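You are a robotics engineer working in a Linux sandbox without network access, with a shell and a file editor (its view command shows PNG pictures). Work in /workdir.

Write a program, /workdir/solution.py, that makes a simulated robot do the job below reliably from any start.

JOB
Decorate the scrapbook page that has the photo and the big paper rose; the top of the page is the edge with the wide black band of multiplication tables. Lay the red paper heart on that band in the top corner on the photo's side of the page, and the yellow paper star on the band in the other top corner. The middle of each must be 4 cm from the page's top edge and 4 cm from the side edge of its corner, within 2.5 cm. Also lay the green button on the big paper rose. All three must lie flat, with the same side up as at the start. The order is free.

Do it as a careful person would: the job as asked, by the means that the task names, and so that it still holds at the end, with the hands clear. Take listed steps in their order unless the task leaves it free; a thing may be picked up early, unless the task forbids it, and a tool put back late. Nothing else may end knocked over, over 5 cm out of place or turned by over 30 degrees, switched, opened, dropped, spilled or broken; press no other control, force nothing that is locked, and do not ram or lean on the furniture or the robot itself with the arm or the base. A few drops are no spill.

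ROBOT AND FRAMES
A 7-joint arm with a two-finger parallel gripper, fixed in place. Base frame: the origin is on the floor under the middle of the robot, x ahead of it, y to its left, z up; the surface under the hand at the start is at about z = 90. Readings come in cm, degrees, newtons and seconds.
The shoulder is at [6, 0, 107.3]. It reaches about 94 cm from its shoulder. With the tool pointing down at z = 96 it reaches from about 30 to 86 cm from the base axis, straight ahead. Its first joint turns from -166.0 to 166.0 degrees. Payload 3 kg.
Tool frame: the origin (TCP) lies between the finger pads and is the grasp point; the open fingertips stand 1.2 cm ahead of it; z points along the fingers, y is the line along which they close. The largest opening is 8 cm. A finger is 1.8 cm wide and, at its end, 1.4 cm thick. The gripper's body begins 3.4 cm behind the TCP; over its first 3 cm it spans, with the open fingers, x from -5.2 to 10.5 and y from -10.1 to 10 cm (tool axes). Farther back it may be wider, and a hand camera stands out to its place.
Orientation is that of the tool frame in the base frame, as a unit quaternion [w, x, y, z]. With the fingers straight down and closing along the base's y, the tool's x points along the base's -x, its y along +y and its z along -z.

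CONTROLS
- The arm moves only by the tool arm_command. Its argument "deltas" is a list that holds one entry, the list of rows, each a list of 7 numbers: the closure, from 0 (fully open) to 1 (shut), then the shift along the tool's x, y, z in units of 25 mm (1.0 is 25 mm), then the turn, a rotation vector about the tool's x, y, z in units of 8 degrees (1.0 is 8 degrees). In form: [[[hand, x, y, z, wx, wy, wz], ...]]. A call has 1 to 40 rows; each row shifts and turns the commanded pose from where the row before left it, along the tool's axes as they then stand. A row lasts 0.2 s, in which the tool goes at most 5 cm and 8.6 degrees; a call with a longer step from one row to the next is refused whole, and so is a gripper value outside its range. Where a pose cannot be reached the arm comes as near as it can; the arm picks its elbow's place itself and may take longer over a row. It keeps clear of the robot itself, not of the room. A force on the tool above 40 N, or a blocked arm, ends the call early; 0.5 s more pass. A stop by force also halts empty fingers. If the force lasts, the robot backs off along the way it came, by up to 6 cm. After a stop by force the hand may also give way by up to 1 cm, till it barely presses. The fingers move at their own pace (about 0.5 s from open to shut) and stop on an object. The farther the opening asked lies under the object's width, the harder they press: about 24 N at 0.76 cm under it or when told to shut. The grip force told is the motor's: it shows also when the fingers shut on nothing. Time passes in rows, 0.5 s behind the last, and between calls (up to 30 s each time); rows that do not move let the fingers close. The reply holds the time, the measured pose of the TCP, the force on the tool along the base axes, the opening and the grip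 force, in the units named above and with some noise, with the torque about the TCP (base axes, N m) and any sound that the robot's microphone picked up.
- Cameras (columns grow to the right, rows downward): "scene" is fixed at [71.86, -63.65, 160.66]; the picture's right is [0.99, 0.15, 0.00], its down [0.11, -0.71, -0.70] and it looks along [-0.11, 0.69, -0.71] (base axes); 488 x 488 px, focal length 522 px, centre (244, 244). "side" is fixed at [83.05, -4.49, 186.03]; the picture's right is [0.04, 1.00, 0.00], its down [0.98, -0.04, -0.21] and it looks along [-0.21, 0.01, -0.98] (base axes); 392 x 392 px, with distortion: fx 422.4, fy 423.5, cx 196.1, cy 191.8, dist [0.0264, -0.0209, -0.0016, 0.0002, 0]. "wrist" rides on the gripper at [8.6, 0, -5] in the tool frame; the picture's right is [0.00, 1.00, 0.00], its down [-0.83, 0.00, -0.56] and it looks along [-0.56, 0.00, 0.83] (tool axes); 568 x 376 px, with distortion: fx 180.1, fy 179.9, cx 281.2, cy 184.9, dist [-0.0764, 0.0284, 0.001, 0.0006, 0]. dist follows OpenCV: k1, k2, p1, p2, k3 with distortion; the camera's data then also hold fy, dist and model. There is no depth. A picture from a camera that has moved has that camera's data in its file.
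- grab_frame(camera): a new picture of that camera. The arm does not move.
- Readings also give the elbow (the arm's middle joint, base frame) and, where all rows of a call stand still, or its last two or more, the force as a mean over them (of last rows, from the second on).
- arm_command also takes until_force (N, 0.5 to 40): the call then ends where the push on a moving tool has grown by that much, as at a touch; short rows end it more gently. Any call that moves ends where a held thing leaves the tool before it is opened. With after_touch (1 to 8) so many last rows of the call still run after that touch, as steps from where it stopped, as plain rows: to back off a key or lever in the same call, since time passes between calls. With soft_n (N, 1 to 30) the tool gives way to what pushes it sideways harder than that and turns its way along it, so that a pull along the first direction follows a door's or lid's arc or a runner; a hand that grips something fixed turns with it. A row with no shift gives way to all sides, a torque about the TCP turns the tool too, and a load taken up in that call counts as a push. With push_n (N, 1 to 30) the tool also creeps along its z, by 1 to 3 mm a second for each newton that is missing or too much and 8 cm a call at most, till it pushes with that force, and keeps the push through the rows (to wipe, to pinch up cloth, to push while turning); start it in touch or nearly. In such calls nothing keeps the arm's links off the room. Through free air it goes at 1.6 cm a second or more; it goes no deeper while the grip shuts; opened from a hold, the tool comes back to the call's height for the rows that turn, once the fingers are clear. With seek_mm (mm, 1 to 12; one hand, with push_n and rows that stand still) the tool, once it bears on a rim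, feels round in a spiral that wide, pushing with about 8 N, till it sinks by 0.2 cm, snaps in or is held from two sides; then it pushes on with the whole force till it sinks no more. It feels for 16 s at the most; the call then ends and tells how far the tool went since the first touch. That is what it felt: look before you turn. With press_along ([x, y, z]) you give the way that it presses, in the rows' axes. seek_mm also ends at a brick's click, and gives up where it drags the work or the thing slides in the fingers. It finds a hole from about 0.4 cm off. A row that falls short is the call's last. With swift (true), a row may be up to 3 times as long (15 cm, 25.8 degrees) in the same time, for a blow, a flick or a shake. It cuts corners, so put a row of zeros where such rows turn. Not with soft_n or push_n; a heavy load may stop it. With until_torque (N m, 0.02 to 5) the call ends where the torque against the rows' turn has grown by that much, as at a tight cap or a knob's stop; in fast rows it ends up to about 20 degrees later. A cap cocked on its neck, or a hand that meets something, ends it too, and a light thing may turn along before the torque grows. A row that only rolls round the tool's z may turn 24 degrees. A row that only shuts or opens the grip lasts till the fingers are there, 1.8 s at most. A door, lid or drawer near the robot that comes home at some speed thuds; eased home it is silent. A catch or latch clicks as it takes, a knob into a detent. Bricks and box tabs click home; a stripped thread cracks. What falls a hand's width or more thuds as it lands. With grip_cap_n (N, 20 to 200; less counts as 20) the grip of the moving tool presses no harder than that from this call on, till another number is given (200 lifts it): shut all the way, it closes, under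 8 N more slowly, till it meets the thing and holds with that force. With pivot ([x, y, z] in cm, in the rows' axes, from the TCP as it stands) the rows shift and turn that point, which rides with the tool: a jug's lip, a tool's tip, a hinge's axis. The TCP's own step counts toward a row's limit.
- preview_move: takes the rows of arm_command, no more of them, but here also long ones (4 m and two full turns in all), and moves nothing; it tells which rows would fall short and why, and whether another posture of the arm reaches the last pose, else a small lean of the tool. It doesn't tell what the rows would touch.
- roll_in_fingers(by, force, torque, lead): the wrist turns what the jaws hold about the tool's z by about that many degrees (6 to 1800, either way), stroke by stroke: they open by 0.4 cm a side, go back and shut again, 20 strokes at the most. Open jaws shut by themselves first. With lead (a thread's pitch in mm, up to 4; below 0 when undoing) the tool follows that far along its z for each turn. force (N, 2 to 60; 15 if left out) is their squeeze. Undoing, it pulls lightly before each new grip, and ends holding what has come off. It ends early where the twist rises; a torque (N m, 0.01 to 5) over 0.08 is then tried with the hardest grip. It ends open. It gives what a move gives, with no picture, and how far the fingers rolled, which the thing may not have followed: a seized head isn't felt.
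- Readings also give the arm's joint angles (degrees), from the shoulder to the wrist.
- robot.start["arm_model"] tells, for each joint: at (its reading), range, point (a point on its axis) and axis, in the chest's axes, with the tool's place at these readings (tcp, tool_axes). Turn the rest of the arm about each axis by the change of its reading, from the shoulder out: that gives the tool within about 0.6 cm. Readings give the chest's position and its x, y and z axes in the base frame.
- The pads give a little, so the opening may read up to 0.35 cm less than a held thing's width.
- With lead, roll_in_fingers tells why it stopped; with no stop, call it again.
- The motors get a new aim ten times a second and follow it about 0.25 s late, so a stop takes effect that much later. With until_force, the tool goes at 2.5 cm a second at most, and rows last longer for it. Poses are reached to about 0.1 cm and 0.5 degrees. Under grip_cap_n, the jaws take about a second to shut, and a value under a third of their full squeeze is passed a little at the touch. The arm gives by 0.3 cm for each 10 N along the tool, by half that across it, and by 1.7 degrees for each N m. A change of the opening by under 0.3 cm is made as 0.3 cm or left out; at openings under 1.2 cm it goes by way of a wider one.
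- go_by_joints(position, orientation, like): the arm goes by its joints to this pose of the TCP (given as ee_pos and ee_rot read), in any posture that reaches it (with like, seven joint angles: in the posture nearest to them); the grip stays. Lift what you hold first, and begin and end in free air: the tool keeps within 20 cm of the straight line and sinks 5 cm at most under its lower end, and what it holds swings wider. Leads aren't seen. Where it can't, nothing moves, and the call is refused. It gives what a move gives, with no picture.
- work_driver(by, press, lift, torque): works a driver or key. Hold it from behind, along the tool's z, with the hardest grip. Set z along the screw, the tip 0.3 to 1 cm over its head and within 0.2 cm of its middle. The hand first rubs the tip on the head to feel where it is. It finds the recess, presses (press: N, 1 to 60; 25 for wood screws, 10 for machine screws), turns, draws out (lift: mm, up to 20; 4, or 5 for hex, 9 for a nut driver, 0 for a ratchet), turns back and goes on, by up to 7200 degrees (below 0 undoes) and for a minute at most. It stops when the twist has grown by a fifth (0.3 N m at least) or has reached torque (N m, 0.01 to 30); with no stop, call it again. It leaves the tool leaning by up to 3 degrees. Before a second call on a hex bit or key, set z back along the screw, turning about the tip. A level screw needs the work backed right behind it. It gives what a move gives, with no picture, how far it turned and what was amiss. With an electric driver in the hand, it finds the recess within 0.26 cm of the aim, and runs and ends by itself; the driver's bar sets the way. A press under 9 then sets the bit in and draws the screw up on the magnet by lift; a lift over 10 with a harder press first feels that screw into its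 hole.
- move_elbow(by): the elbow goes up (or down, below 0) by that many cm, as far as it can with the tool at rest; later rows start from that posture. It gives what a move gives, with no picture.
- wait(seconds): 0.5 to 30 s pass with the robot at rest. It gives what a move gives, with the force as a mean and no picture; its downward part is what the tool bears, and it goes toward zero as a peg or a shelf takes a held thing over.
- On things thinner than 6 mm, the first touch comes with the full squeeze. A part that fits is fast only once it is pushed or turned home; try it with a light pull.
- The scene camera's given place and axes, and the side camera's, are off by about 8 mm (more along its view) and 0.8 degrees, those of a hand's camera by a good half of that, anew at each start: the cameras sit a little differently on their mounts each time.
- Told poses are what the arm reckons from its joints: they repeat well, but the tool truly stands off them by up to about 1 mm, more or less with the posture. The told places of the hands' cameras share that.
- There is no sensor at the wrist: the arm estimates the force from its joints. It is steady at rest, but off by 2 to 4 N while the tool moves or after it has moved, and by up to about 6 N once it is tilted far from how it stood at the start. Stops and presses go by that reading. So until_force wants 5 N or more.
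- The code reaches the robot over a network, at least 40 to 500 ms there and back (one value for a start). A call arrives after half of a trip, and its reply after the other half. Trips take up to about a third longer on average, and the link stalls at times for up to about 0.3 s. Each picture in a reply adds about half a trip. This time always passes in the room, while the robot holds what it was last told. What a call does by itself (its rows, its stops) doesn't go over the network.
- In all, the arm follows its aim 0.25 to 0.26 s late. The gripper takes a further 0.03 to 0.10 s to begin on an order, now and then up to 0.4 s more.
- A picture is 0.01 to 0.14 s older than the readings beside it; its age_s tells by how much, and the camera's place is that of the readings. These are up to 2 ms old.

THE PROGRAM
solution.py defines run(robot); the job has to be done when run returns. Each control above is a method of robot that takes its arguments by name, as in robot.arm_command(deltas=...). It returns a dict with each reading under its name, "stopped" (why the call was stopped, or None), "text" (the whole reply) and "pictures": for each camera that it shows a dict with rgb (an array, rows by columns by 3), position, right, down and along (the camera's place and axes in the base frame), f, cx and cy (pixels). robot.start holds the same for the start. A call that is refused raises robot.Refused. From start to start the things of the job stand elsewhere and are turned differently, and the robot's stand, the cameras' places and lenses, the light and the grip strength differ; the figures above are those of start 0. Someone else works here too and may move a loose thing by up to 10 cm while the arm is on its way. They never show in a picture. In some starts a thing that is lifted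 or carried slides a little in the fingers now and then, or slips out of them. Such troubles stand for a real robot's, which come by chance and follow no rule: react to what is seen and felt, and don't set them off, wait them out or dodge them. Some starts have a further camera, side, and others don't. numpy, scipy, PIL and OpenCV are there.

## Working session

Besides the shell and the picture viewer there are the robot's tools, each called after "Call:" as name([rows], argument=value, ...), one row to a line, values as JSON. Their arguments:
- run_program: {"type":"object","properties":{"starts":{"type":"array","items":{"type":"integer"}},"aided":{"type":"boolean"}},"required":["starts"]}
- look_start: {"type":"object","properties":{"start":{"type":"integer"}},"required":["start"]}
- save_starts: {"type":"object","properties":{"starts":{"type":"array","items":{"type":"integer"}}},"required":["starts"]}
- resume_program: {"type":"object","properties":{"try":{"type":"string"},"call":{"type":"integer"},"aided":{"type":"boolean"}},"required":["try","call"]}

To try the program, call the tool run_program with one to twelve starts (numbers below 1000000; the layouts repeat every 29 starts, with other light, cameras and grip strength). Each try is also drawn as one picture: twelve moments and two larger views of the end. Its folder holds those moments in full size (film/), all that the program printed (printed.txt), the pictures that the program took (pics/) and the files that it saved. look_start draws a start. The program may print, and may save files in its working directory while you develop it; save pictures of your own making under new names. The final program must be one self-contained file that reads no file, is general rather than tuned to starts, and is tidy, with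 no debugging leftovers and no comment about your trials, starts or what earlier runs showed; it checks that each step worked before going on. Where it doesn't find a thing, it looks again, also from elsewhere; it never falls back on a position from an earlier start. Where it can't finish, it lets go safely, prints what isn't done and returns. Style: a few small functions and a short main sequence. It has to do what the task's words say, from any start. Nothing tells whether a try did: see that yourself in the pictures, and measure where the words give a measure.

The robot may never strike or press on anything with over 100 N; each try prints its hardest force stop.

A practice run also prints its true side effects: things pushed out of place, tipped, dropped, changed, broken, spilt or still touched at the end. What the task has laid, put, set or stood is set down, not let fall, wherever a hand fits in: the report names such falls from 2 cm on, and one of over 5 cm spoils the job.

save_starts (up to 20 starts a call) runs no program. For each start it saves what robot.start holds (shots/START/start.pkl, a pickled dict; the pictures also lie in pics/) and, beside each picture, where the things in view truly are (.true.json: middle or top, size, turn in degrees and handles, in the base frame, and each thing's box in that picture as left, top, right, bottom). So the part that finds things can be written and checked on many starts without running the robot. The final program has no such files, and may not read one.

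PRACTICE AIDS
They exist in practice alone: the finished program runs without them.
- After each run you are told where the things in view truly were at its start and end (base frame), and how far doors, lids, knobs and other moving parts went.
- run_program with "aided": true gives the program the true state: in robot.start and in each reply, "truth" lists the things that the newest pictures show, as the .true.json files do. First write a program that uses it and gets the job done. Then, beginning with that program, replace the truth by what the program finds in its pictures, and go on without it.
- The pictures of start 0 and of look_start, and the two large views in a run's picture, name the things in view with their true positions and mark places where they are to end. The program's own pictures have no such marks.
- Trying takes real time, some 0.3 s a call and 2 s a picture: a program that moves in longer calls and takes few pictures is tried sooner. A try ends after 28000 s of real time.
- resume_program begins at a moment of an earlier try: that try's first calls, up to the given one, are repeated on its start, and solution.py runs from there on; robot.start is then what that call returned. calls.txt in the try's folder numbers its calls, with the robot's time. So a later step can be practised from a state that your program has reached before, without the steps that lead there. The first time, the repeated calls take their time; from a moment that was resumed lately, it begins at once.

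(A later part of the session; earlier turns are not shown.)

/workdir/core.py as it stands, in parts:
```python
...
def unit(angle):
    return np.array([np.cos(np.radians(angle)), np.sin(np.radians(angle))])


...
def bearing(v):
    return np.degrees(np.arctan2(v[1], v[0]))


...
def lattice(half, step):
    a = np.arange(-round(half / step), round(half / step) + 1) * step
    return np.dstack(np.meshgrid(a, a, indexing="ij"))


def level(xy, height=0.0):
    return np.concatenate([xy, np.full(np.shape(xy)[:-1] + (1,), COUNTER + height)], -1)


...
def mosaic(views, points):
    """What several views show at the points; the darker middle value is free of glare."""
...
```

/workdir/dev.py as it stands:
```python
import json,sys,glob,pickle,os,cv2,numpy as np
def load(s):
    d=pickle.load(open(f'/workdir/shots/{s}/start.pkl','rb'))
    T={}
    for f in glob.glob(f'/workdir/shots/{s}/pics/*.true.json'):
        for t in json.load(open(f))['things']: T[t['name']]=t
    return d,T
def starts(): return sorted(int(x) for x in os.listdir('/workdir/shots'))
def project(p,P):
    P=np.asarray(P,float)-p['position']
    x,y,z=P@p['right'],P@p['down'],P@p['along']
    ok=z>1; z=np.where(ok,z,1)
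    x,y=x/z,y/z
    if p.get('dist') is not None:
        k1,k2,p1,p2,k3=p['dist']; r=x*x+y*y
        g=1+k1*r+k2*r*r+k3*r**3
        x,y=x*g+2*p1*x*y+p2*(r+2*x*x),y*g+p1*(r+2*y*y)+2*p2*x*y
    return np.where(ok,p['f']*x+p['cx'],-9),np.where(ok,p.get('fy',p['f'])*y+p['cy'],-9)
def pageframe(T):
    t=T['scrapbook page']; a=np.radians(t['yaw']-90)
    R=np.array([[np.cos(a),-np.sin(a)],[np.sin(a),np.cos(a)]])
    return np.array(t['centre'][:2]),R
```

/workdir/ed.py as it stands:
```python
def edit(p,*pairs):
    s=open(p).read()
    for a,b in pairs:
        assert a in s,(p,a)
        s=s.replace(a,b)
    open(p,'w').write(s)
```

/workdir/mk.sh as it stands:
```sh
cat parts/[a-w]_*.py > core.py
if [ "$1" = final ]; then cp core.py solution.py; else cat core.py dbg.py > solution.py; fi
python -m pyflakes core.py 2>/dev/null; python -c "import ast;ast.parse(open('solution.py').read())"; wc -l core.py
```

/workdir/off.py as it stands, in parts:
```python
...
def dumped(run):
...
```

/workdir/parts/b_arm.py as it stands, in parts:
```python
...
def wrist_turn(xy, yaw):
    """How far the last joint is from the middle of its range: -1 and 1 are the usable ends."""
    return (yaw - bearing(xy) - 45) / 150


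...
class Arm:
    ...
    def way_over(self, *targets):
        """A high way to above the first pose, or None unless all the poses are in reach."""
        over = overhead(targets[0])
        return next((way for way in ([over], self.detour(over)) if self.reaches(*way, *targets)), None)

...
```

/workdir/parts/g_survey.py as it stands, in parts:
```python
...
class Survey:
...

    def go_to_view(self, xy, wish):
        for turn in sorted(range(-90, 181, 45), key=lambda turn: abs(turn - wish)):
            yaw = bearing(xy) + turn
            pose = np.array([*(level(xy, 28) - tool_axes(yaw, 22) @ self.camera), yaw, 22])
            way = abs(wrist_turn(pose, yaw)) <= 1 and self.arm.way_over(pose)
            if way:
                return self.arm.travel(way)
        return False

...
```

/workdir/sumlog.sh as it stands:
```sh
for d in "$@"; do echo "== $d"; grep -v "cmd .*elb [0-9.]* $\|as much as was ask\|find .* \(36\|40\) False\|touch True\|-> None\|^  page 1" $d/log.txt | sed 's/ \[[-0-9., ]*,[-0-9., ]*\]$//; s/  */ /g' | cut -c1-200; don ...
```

```bash
cd /workdir
sh sumlog.sh runs/018_start11 runs/018_start16 runs/018_start0 | grep -v "^ find .* 9 6 True\|^scan\|9 2 False"
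```

```text
== runs/018_start11
 page 9 0.82 [56.63 63.67] 45.1 1
 find heart 9 6 False 0.98 [-40.73 -21.93] 145 err [0.11 0.04]
 find heart 1 3 False 0.98 [-40.78 -21.96] 146 err [ 0.09 -0.02]
 TRANSFER [-40.61 -22.58 1.2 100. 0. ] 4.0 clr 2.4 route 33 [-40.61 -22.58 2.6 100. 0. ] [-28.58 -14.83 4. 160. 0. ] [-23.6 2.84 2.6 160. 0. ] [-10.53 10.92 2.6 160. 0. ]
 cmd 40 {'until_force': 12} 103.5 [46.64, 25.54, 92.53] w 3.14 0.1 F [-1.1, 1.6, 1.3] elb 138.58 stopped in row 14: the held thing left the tool; the commanded pose is
 -> it slipped
 find heart 9 6 False 0.97 [-35.46 -20.07] 173 err [ 0.11 -0.02]
 find heart 1 3 False 0.98 [-35.45 -20.06] 173 err [ 0.11 -0. ]
 TRANSFER [-34.9 -20.05 1.2 82.21 0. ] 3.5 clr 2.4 route 35 [-34.9 -20.05 2.6 82.21 0. ] [-22.16 -13. 2.6 112.21 0. ] [-15.08 -4.52 2.6 97.21 0. ] [-10.81 11.02 2.6 97.21 0. ] [-10.71 11.33 2.6 97.21 
 find star 9 6 False 0.96 [-19.51 17.46] 65 err [ 0.02 -0.02]
 SHORT [ 1.3 8.33 -0.09 -104.2 19. ] [58.9, 57.7, 19.8, 26.4, 1.6, 103.2, 74.1] t: 247.4 ee_pos: [31.92, 69.87, 109.91] ee_rot: [-0.165, 0.027, 0.986, 0.003] ft_force: [-1.6, 2.7, 1.3] torque: [-0.21,
 find star 1 3 False 0.98 [-19.57 17.43] 65 err [-0.01 -0.08]
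 TRANSFER [-19.87 16.92 1.2 56. 0. ] 4.0 clr 2.4 route 22 [-19.87 16.92 2.6 56. 0. ] [-19.89 7.02 2.6 56. 0. ] [-17.08 -5.71 2.6 56. 0. ] [-11.51 -11.69 2.6 56. 0. ] [-11.51 -11.69 2.6 56. 0. ]
 find button 9 6 False 0.98 [-38.29 15.8 ] 0 err [0.01 0. ]
 find button 1 3 False 0.0 [-42.52 15.8 ] 0 err [-2.98 -2.99]
 find button 9 6 False 0.97 [-38.32 15.78] 3 err [-0. -0.03]
 find button 1 3 False 0.0 [-42.51 15.79] 0 err [-2.97 -2.99]
 TRANSFER [-33. 17.81 1.57 -77.09 5. ] None clr 0.22 route 15 [-33. 17.81 1.57 -77.09 5. ] [-28.76 18.51 1.57 -77.09 5. ] [-24.51 18.5 1.57 -77.09 5. ] [-21.69 16.37 1.57 -77.09 5. ]
 find button 9 6 False 0.97 [-27.1 14.51] 1 err [0.02 0.02]
 find button 1 3 False 0.95 [-27.05 14.54] 37 err [0.03 0.08]
 TRANSFER [-27.1 14.51 1.2 175.68 0. ] 1.9 clr 2.2 route 21 [-27.1 14.51 2.6 175.68 0. ] [-17.92 5.3 2.6 175.68 0. ] [-10.86 -1.78 2.6 175.68 0. ] [ -3.3 -1.25 2.6 175.68 0. ]
 page 9 0.76 [56.63 63.62] 45.2 1
 find heart 9 2 True 0.87 [-11.21 10.72] 185 err [ 0.13 -0.08]
 find star 9 2 True 0.97 [-11.07 -11.17] 47 err [-0.04 0.16]
 find button 9 2 True 0.99 [-3.43 -1.41] 2 err [ 0.02 -0.01]
== runs/018_start16
 page 9 0.83 [85.11 -0.12] 0.0 1
 find heart 9 6 False 0.99 [-29.84 -27.67] 210 err [-0.01 -0. ]
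 find heart 1 3 False 0.97 [-29.85 -27.67] 210 err [-0.02 0. ]
 TRANSFER [-29.83 -27.19 1.2 -14.83 0. ] 3.5 clr 2.4 route 38 [-29.83 -27.19 2.6 -14.83 0. ] [-29.83 -16.19 4. 105.17 0. ] [-15.82 -8.2 2.6 120.17 0. ] [-11.81 11.8 2.6 120.17 0. ] [-11.49 10.82 2.6 1
 find star 9 6 False 0.97 [-30.14 -1.84] 13 err [-0.03 0.05]
 find star 1 3 False 0.95 [-30.14 -1.86] 14 err [-0.02 0.04]
 TRANSFER [-29.49 -1.7 1.5 12.93 35. ] 4.0 clr 0.88 route 6 [-29.49 -1.7 2. 12.93 35. ] [-27.49 -2.7 2. 12.93 35. ] [-25.99 -3.7 2. 12.93 35. ] [-25.49 -4.2 2. 12.93 35. ]
 find star 9 6 False 0.96 [-26.18 -4.4 ] 12 err [-0.07 0. ]
 find star 1 3 False 0.99 [-26.14 -4.45] 12 err [-0.03 -0.05]
 TRANSFER [-26.78 -4.13 1.2 156.17 0. ] 4.0 clr 1.5 route 11 [-26.78 -4.13 2.6 156.17 0. ] [-20.78 -7.14 2.6 156.17 0. ] [-15.78 -10.14 2.6 156.17 0. ] [-11.78 -11.14 2.6 156.17 0. ] [-11.74 -10.89 2.
 find button 9 6 False 0.96 [-19.43 8.96] 4 err [-0.03 0.04]
 find button 1 3 False 0.37 [-19.46 8.87] 3 err [-0.05 -0.05]
 find button 9 6 False 0.95 [-19.42 8.97] 22 err [-0.01 0.04]
 find button 1 3 False 0.6 [-19.47 8.9 ] 1 err [-0.07 -0.02]
 TRANSFER [-19.42 8.97 1.2 51.99 0. ] 1.9 clr 2.4 route 15 [-19.42 8.97 2.6 51.99 0. ] [-14.42 0.97 2.6 51.99 0. ] [-8.42 -2.03 2.6 51.99 0. ] [-3.3 -1.25 2.6 51.99 0. ]
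 page 9 0.76 [84.86 0.02] 0.0 1
 find heart 9 2 True 0.93 [-10.92 10.77] 344 err [-0.07 -0.22]
 find star 9 2 True 0.95 [-10.83 -11.33] 11 err [0.13 0.21]
 find button 9 2 True 0.98 [-3.16 -1.41] 4 err [-0.1 -0.09]
== runs/018_start0
 page 9 0.8 [80.19 -5.06] 0.0 1
 find heart 9 6 False 0.98 [-17.77 -11.4 ] 241 err [0.02 0.03]
 find heart 1 3 False 0.97 [-17.79 -11.43] 242 err [ 0.01 -0.01]
 TRANSFER [-17.43 -10.77 1.2 61.11 0. ] 4.0 clr 2.4 route 15 [-17.43 -10.77 2.6 61.11 0. ] [-17.43 -1.77 2.6 61.11 0. ] [-13.42 7.22 2.6 61.11 0. ] [-10.83 11.73 2.6 61.11 0. ]
 find star 9 6 False 0.98 [-23.4 3.69] 54 err [-0.04 -0.03]
 find star 1 3 False 1.0 [-23.35 3.68] 54 err [ 0.01 -0.04]
 TRANSFER [-22.78 3.49 1.2 162.29 0. ] 4.0 clr 2.4 route 14 [-22.78 3.49 2.6 162.29 0. ] [-18.79 -0.51 2.6 162.29 0. ] [-14.79 -6.52 2.6 162.29 0. ] [-10.79 -11.52 2.6 162.29 0. ] [-10.53 -11.35 2.6 1
 find button 9 6 False 0.98 [-29.19 19.64] 0 err [-0.02 -0.04]
 find button 1 3 False 0.98 [-29.21 19.77] 2 err [-0.03 0.09]
 TRANSFER [-29.87 24.34 1.64 -0.03 10. ] None clr 2.18 route 4 [-29.87 24.34 1.64 -0.03 10. ] [-28.87 23.84 1.64 -0.03 10. ] [-27.87 23.34 1.64 -0.03 10. ] [-27.37 23.34 1.64 -0.03 10. ] [-27.37 23.34
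 find button 9 6 False 0.1 [-27.2 24.46] -11 err [-0.43 -2.62]
 find button 9 6 False 0.98 [-26.75 27.06] 3 err [ 0.02 -0.01]
 find button 1 3 False 0.96 [-26.7 27.06] 5 err [ 0.07 -0.02]
 TRANSFER [-26.75 27.06 1.2 162.95 0. ] 1.9 clr 1.58 route 30 [-26.75 27.06 2.6 162.95 0. ] [-13.75 19.06 2.6 162.95 0. ] [ 0.24 11.05 2.6 162.95 0. ] [ -3.3 -1.25 2.6 162.95 0. ]
 cmd 40 {'until_force': 12} 306.5 [55.89, 16.99, 92.54] w 1.01 0.2 F [-0.8, -0.3, -1.0] elb 137.3 stopped in row 10: the held thing left the tool; the commanded pose is
 -> it slipped
 find button 9 6 False 0.99 [-24.92 22.27] 4 err [ 0.05 -0. ]
 SHORT [ 11.29 19.46 0.16 -151.41 -0.02] [25.8, 65.7, 14.3, 6.2, -18.4, 129.9, -12.7] t: 403.6 ee_pos: [66.32, 28.4, 110.24] ee_rot: [-0.181, -0.318, 0.929, -0.06] ft_force: [-0.8, -1.5, -0.4] torque:
 SHORT [ 11.22 19.42 0.14 -151.41 -0.02] [26.0, 66.2, 14.1, 5.3, -18.5, 130.3, -12.8] t: 404.5 ee_pos: [66.25, 28.36, 110.22] ee_rot: [-0.181, -0.318, 0.929, -0.06] ft_force: [-0.3, -1.8, -0.6] torque
 find button 9 6 False 0.98 [-24.93 22.27] 22 err [ 0.05 -0.01]
 find button 1 3 False 0.96 [-24.89 22.23] 4 err [ 0.08 -0.05]
 TRANSFER [-24.93 22.27 1.2 131.92 0. ] 1.9 clr 2.4 route 22 [-24.93 22.27 2.6 131.92 0. ] [-18.93 14.27 2.6 131.92 0. ] [ -9.94 5.26 2.6 131.92 0. ] [ -3.3 -1.25 2.6 131.92 0. ] [ -3.3 -1.25 2.6 131.
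 cmd 4 {} 475.0 [55.22, 17.16, 92.59] w 1.03 0.1 F [-0.2, -0.4, -1.4] elb 137.51 stopped in row 4: the held thing left the tool; the commanded pose is 
 -> it slipped
 find button 9 6 False 0.98 [-24.97 22.19] 1 err [ 0. -0.08]
 find button 1 3 False 0.94 [-25.04 22.16] 1 err [-0.06 -0.12]
 TRANSFER [-24.97 22.19 1.2 31.25 0. ] 1.9 clr 1.69 route 21 [-24.97 22.19 2.6 31.25 0. ] [-18.98 14.19 2.6 31.25 0. ] [-11.98 4.19 2.6 31.25 0. ] [-3.3 -1.25 2.6 31.25 0. ]
 page 9 0.76 [79.94 -4.93] -0.0 1
 find heart 9 2 True 0.92 [-11.02 10.85] 217 err [ 0.22 -0.08]
 find star 9 2 True 0.97 [-10.84 -10.99] 53 err [0.08 0.15]
 find button 9 2 True 0.98 [-3.04 -1.42] 4 err [-0.01 -0.05]
```

View /workdir/runs/018_start0/film.png

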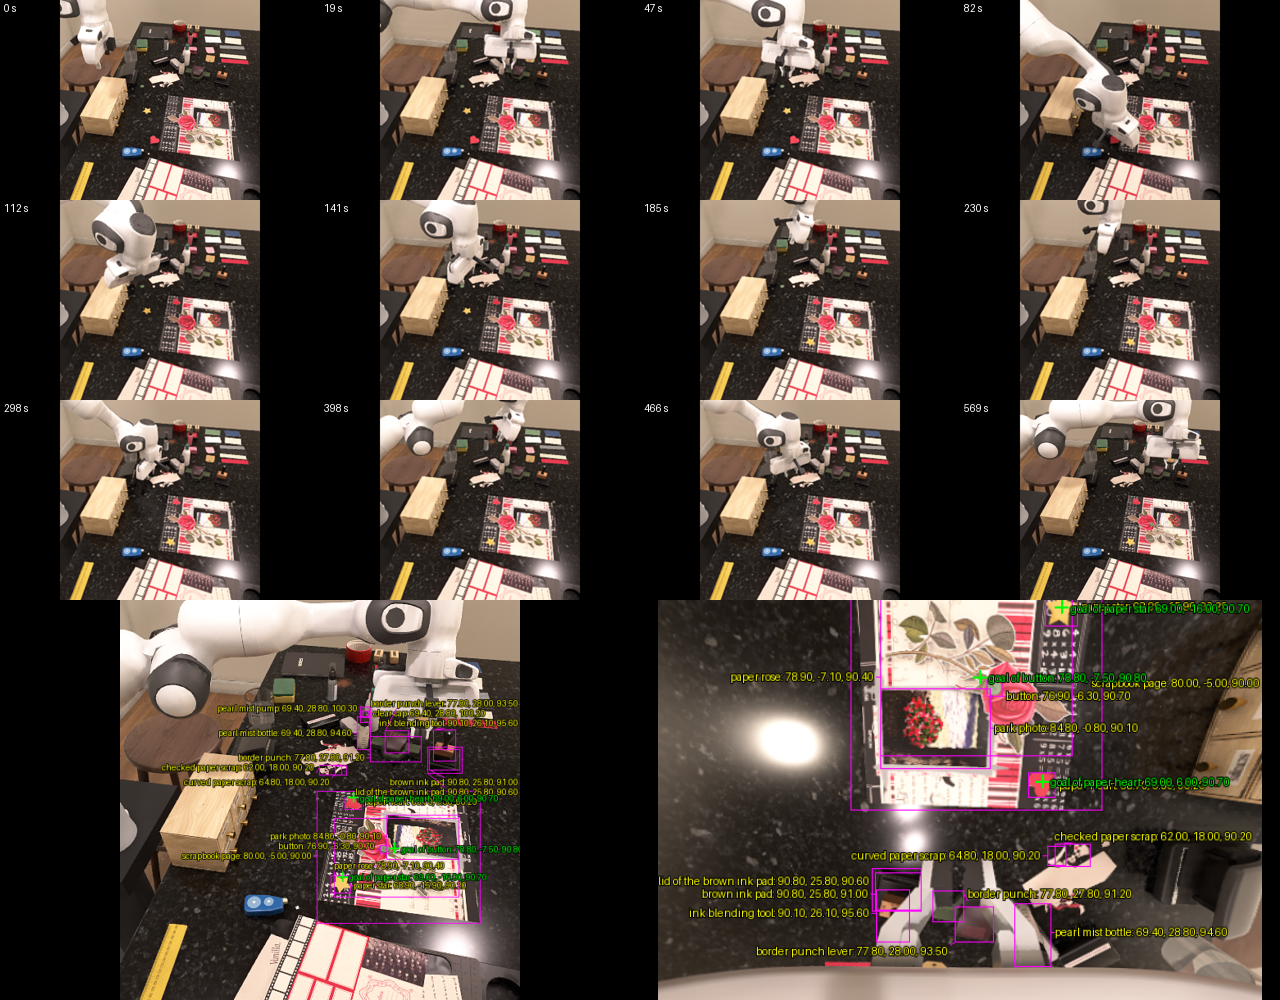

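```bash
cd /workdir; ls; ls runs/018_start0/pics | tail -5
```

```text
Hroom.npy
core.py
dbg.py
dev.py
ed.py
lib.py
log.txt
m.png
m0.png
m1.png
m19.png
m2.png
m3.png
m6.png
mk.sh
o11.txt
o19.txt
off.py
parts
parts_015
pics
plan0.py
plan1.py
plan2.py
plan3.py
plan4.py
runs
shots
solution.py
start0
sumlog.sh
t1.py
t10.py
t11.py
t12.py
t13.py
t14.py
t15.py
t15b.py
t16.py
t17.py
t18.py
t19.py
t2.py
t20.py
t21.py
t22.py
t3.py
t4.py
t5.py
t6.py
t7.py
t8.py
t9.py
tr.py
vis.py
486_wrist.png
489_wrist.json
489_wrist.png
492_wrist.json
492_wrist.png
```

```bash
cd /workdir && cat off.py && python - <<'E'
from off import *
import cv2
r=dumped('runs/018_start0')
print(type(r),len(r))
E
```

```text
import time,pickle,glob,os
from dev import *
exec(''.join(open(f).read() for f in sorted(glob.glob('parts/[a-w]_*.py'))))
def scans(s,run='010'):
    S=pickle.load(open(f'runs/{run}_start{s}/scans.pkl','rb'))
    V={n:[View(p,r) for p,r in rec] for n,c,rec,T in S}; T=S[-1][3]
    f=f'runs/{run}_start{s}/cal.npy'
    if not os.path.exists(f): np.save(f,calibrate(V['page'],S[0][1]))
    e=np.load(f)
    for vs in V.values():
        for v in vs: v.mount(e)
    return V,T,e
col=lambda h:cv2.applyColorMap(np.clip(np.nan_to_num(h,nan=-2)*14+20,0,255).astype('u1'),cv2.COLORMAP_TURBO)
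def dumped(run):
    S,room,page=pickle.load(open(f'runs/{run}/dump.pkl','rb'))
    out=[]
    for c,vs in S:
        V=[]
        for d in vs or []:
            v=View.__new__(View); v.__dict__.update(d); v.clear=np.unpackbits(d['clear'])[:v.rgb.shape[0]*v.rgb.shape[1]].reshape(v.rgb.shape[:2]); V.append(v)
        out.append((c,V))
    return out,room,Page(*page)
def room_from(corner,top):
    r=Room.__new__(Room); r.corner=corner; r.top=top
    r.distance=np.full((r.LAYERS[-1]+10,)+top.shape,r.ROOMY,np.float32)
    for k in r.LAYERS[2:]:
        outside,inside=(cv2.distanceTransform(np.uint8(part),cv2.DIST_L2,cv2.DIST_MASK_PRECISE) for part in (top<k,top>=k))
        aside=r.CELL*np.where(top<k,outside-.5,.5-inside)
        for up in range(8):
            away=np.hypot(np.maximum(aside,0),up*r.CELL) if up else aside
            r.distance[k+up]=np.minimum(r.distance[k+up],away)
    r.distance[:3]=r.distance[3]
    return r
_m=Room.measure
def _measure(s,top): s.top=top; _m(s,top)
Room.measure=_measure
def pics(run,ns,cam='wrist'):
    V=[]
    for n in ns:
        f=f'runs/{run}/pics/{n:03d}_{cam}'
        d=json.load(open(f+'.json')); d['rgb']=cv2.imread(f+'.png')[...,::-1]; v=View(d)
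        if cam=='wrist': v.clear[int(.8*376):]=0; v.clear[215:,240:325]=0
        V.append(v)
    return VTraceback (most recent call last):
  File "<stdin>", line 3, in <module>
  File "/workdir/off.py", line 15, in dumped
    S,room,page=pickle.load(open(f'runs/{run}/dump.pkl','rb'))
                            ~~~~^^^^^^^^^^^^^^^^^^^^^^^^^^^^^
FileNotFoundError: [Errno 2] No such file or directory: 'runs/runs/018_start0/dump.pkl'
```

```bash
cd /workdir && python - <<'E'
from off import *
ims=[]
for run in ['018_start0','018_start3','018_start16']:
    S,room,page=dumped(run)
    V=S[-1][1]
    g=lattice(9,0.04)+(-3,0)
    im=mosaic(V,level(page.centre+g@page.axes.T,0.7)).astype('u1').copy()
    px=lambda X,Y:(int((Y+9)/0.04),int((X+3+9)/0.04))
    cv2.drawMarker(im,px(-1.2,-2.5),(0,255,0),cv2.MARKER_CROSS,16,2)
    cv2.drawMarker(im,px(-1.1,-2.1),(0,0,255),cv2.MARKER_CROSS,10,1)
    cv2.circle(im,px(-5.2,0),int(4/0.04),(255,255,0),1)
    ims.append(im)
cv2.imwrite('m.png',np.hstack(ims)[...,::-1])
E
```

```text
(no output)
```

View /workdir/m.png

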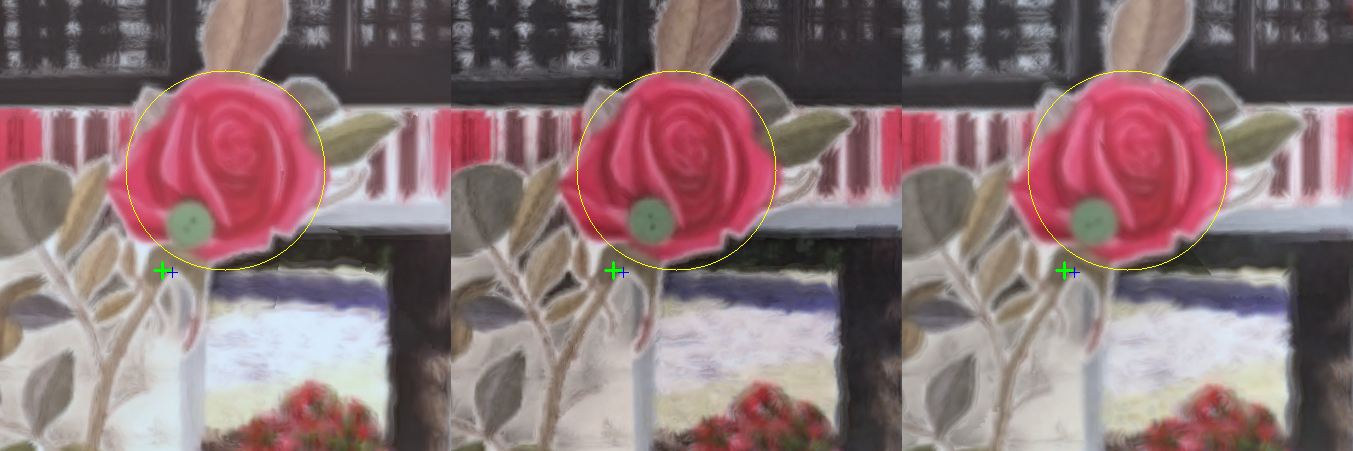

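```bash
cd /workdir && grep -n -B8 -A10 "SHORT" runs/018_start0/log.txt | cut -c1-260; sed -n '300,330p' runs/018_start0/calls.txt | cut -c1-200 | head -40; grep -c SHORT runs/01[4-8]*/log.txt | grep -v ":0"
```

```text
68-     cmd 4 {} 303.6 [53.37, 21.97, 92.59] w 1.77 18.8 F [-0.9, -1.1, -0.5] elb 137.49 
69-     cmd 40 {'until_force': 12} 306.5 [55.89, 16.99, 92.54] w 1.01 0.2 F [-0.8, -0.3, -1.0] elb 137.3 stopped in row 10: the held thing left the tool; the commanded pose is
70-     cmd 2 {'grip_cap_n': 20} 307.8 [55.92, 16.98, 92.56] w 3.1 0.1 F [-0.8, -0.5, -1.0] elb 137.3 
71-  -> it slipped
72-scan [55.92 16.98] [-24.25  22.05] 9 t 330.9 cpu 76 pv 71 pg [80.0, -5.0] 90.0
73-  find button 9 6 False 0.99 [-24.92  22.27] 4 err [ 0.05 -0.  ]
74-  find button 9 6 True 0.88 [-24.88  22.3 ] 2 err [0.09 0.02]
75-     cmd 24 {} 403.6 [66.32, 28.4, 110.24] w 0.41 0.0 F [-0.8, -1.5, -0.4] elb 112.98 
76:   SHORT [  11.29   19.46    0.16 -151.41   -0.02] [25.8, 65.7, 14.3, 6.2, -18.4, 129.9, -12.7] t: 403.6 ee_pos: [66.32, 28.4, 110.24] ee_rot: [-0.181, -0.318, 0.929, -0.06] ft_force: [-0.8, -1.5, -0.4] torque: [0.08, -0.02, 0.02] gripper_width: 0.41 grippe
77-     cmd 31 {} 404.5 [66.25, 28.36, 110.22] w 0.41 0.0 F [-0.3, -1.8, -0.6] elb 112.68 
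78:   SHORT [  11.22   19.42    0.14 -151.41   -0.02] [26.0, 66.2, 14.1, 5.3, -18.5, 130.3, -12.8] t: 404.5 ee_pos: [66.25, 28.36, 110.22] ee_rot: [-0.181, -0.318, 0.929, -0.06] ft_force: [-0.3, -1.8, -0.6] torque: [0.17, -0.01, 0.06] gripper_width: 0.41 gripp
79-     cmd 5 {} 406.6 [73.23, 14.76, 110.1] w 0.41 0.0 F [0.4, -0.9, 0.1] elb 113.91 
80-scan [69.68  1.52] [-10.51   6.59] 6 t 421.6 cpu 137 pv 146 pg [80.0, -5.0] 90.0
81-scan [55.92 16.98] [-24.25  22.05] 9 t 443.9 cpu 144 pv 155 pg [80.0, -5.0] 90.0
82-  find button 9 6 False 0.98 [-24.93  22.27] 22 err [ 0.05 -0.01]
83-  find button 9 6 True 0.86 [-24.86  22.26] 2 err [ 0.11 -0.02]
84-     cmd 4 {'until_force': 10} 466.4 [55.21, 17.16, 97.22] w 3.1 0.2 F [-0.5, -0.5, -0.7] elb 138.41 
85-  find button 1 3 False 0.96 [-24.89  22.23] 4 err [ 0.08 -0.05]
86-  TRANSFER [-24.93  22.27   1.2  131.92   0.  ] 1.9 clr 2.4 route 22 [-24.93  22.27   2.6  131.92   0.  ] [-18.93  14.27   2.6  131.92   0.  ] [ -9.94   5.26   2.6  131.92   0.  ] [ -3.3   -1.25   2.6  131.92   0.  ] [ -3.3   -1.25   2.6  131.92   0.  ] [9.
87-     cmd 6 {'until_force': 7} 469.5 [55.25, 17.18, 92.18] w 3.1 0.0 F [-0.1, -1.8, -0.3] elb 137.4 
88-     cmd 12 {'until_force': 6} 472.1 [55.29, 17.2, 91.36] w 3.1 0.1 F [-0.7, -0.6, 0.5] elb 137.21 stopped in row 10: the force on the tool changed by as much as was ask
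300 401.0 s preview_move
301 401.1 s preview_move
302 401.2 s preview_move
303 401.4 s preview_move
304 401.5 s preview_move
305 401.6 s preview_move
306 401.7 s preview_move
307 401.9 s preview_move
308 402.0 s preview_move
309 402.1 s preview_move
310 402.3 s preview_move
311 402.4 s preview_move
312 403.6 s arm_command
313 404.5 s arm_command
314 404.6 s preview_move
315 404.7 s preview_move
316 404.9 s preview_move
317 406.6 s arm_command
318 406.7 s grab_frame
319 406.9 s preview_move
320 407.1 s preview_move
321 407.2 s preview_move
322 407.3 s preview_move
323 407.4 s preview_move
324 407.6 s preview_move
325 407.7 s preview_move
326 407.9 s preview_move
327 408.0 s preview_move
328 408.1 s preview_move
329 408.3 s preview_move
330 411.9 s arm_command
runs/015_start19/log.txt:1
runs/015_start9/log.txt:1
runs/017_start9/log.txt:2
runs/018_start0/log.txt:2
runs/018_start11/log.txt:1
runs/018_start3/log.txt:1
```

```bash
cd /workdir && python - <<'E'
from ed import edit
edit('parts/g_survey.py',
('''    def go_to_view(self, xy, wish):
        for turn''','''    def go_to_view(self, xy, wish):
        """Put the camera over xy, with the hand turned as near to the wish as leaves some reach to spare."""
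        for turn'''),
('''            way = abs(wrist_turn(pose, yaw)) <= 1 and self.arm.way_over(pose)
''','''            farther = pose + (*(3 * unit(bearing(pose))), 0, 0, 0)
            way = abs(wrist_turn(pose, yaw)) <= 1 and self.arm.way_over(pose, farther)
'''))
E
sh mk.sh
```

```text
840 core.py
```

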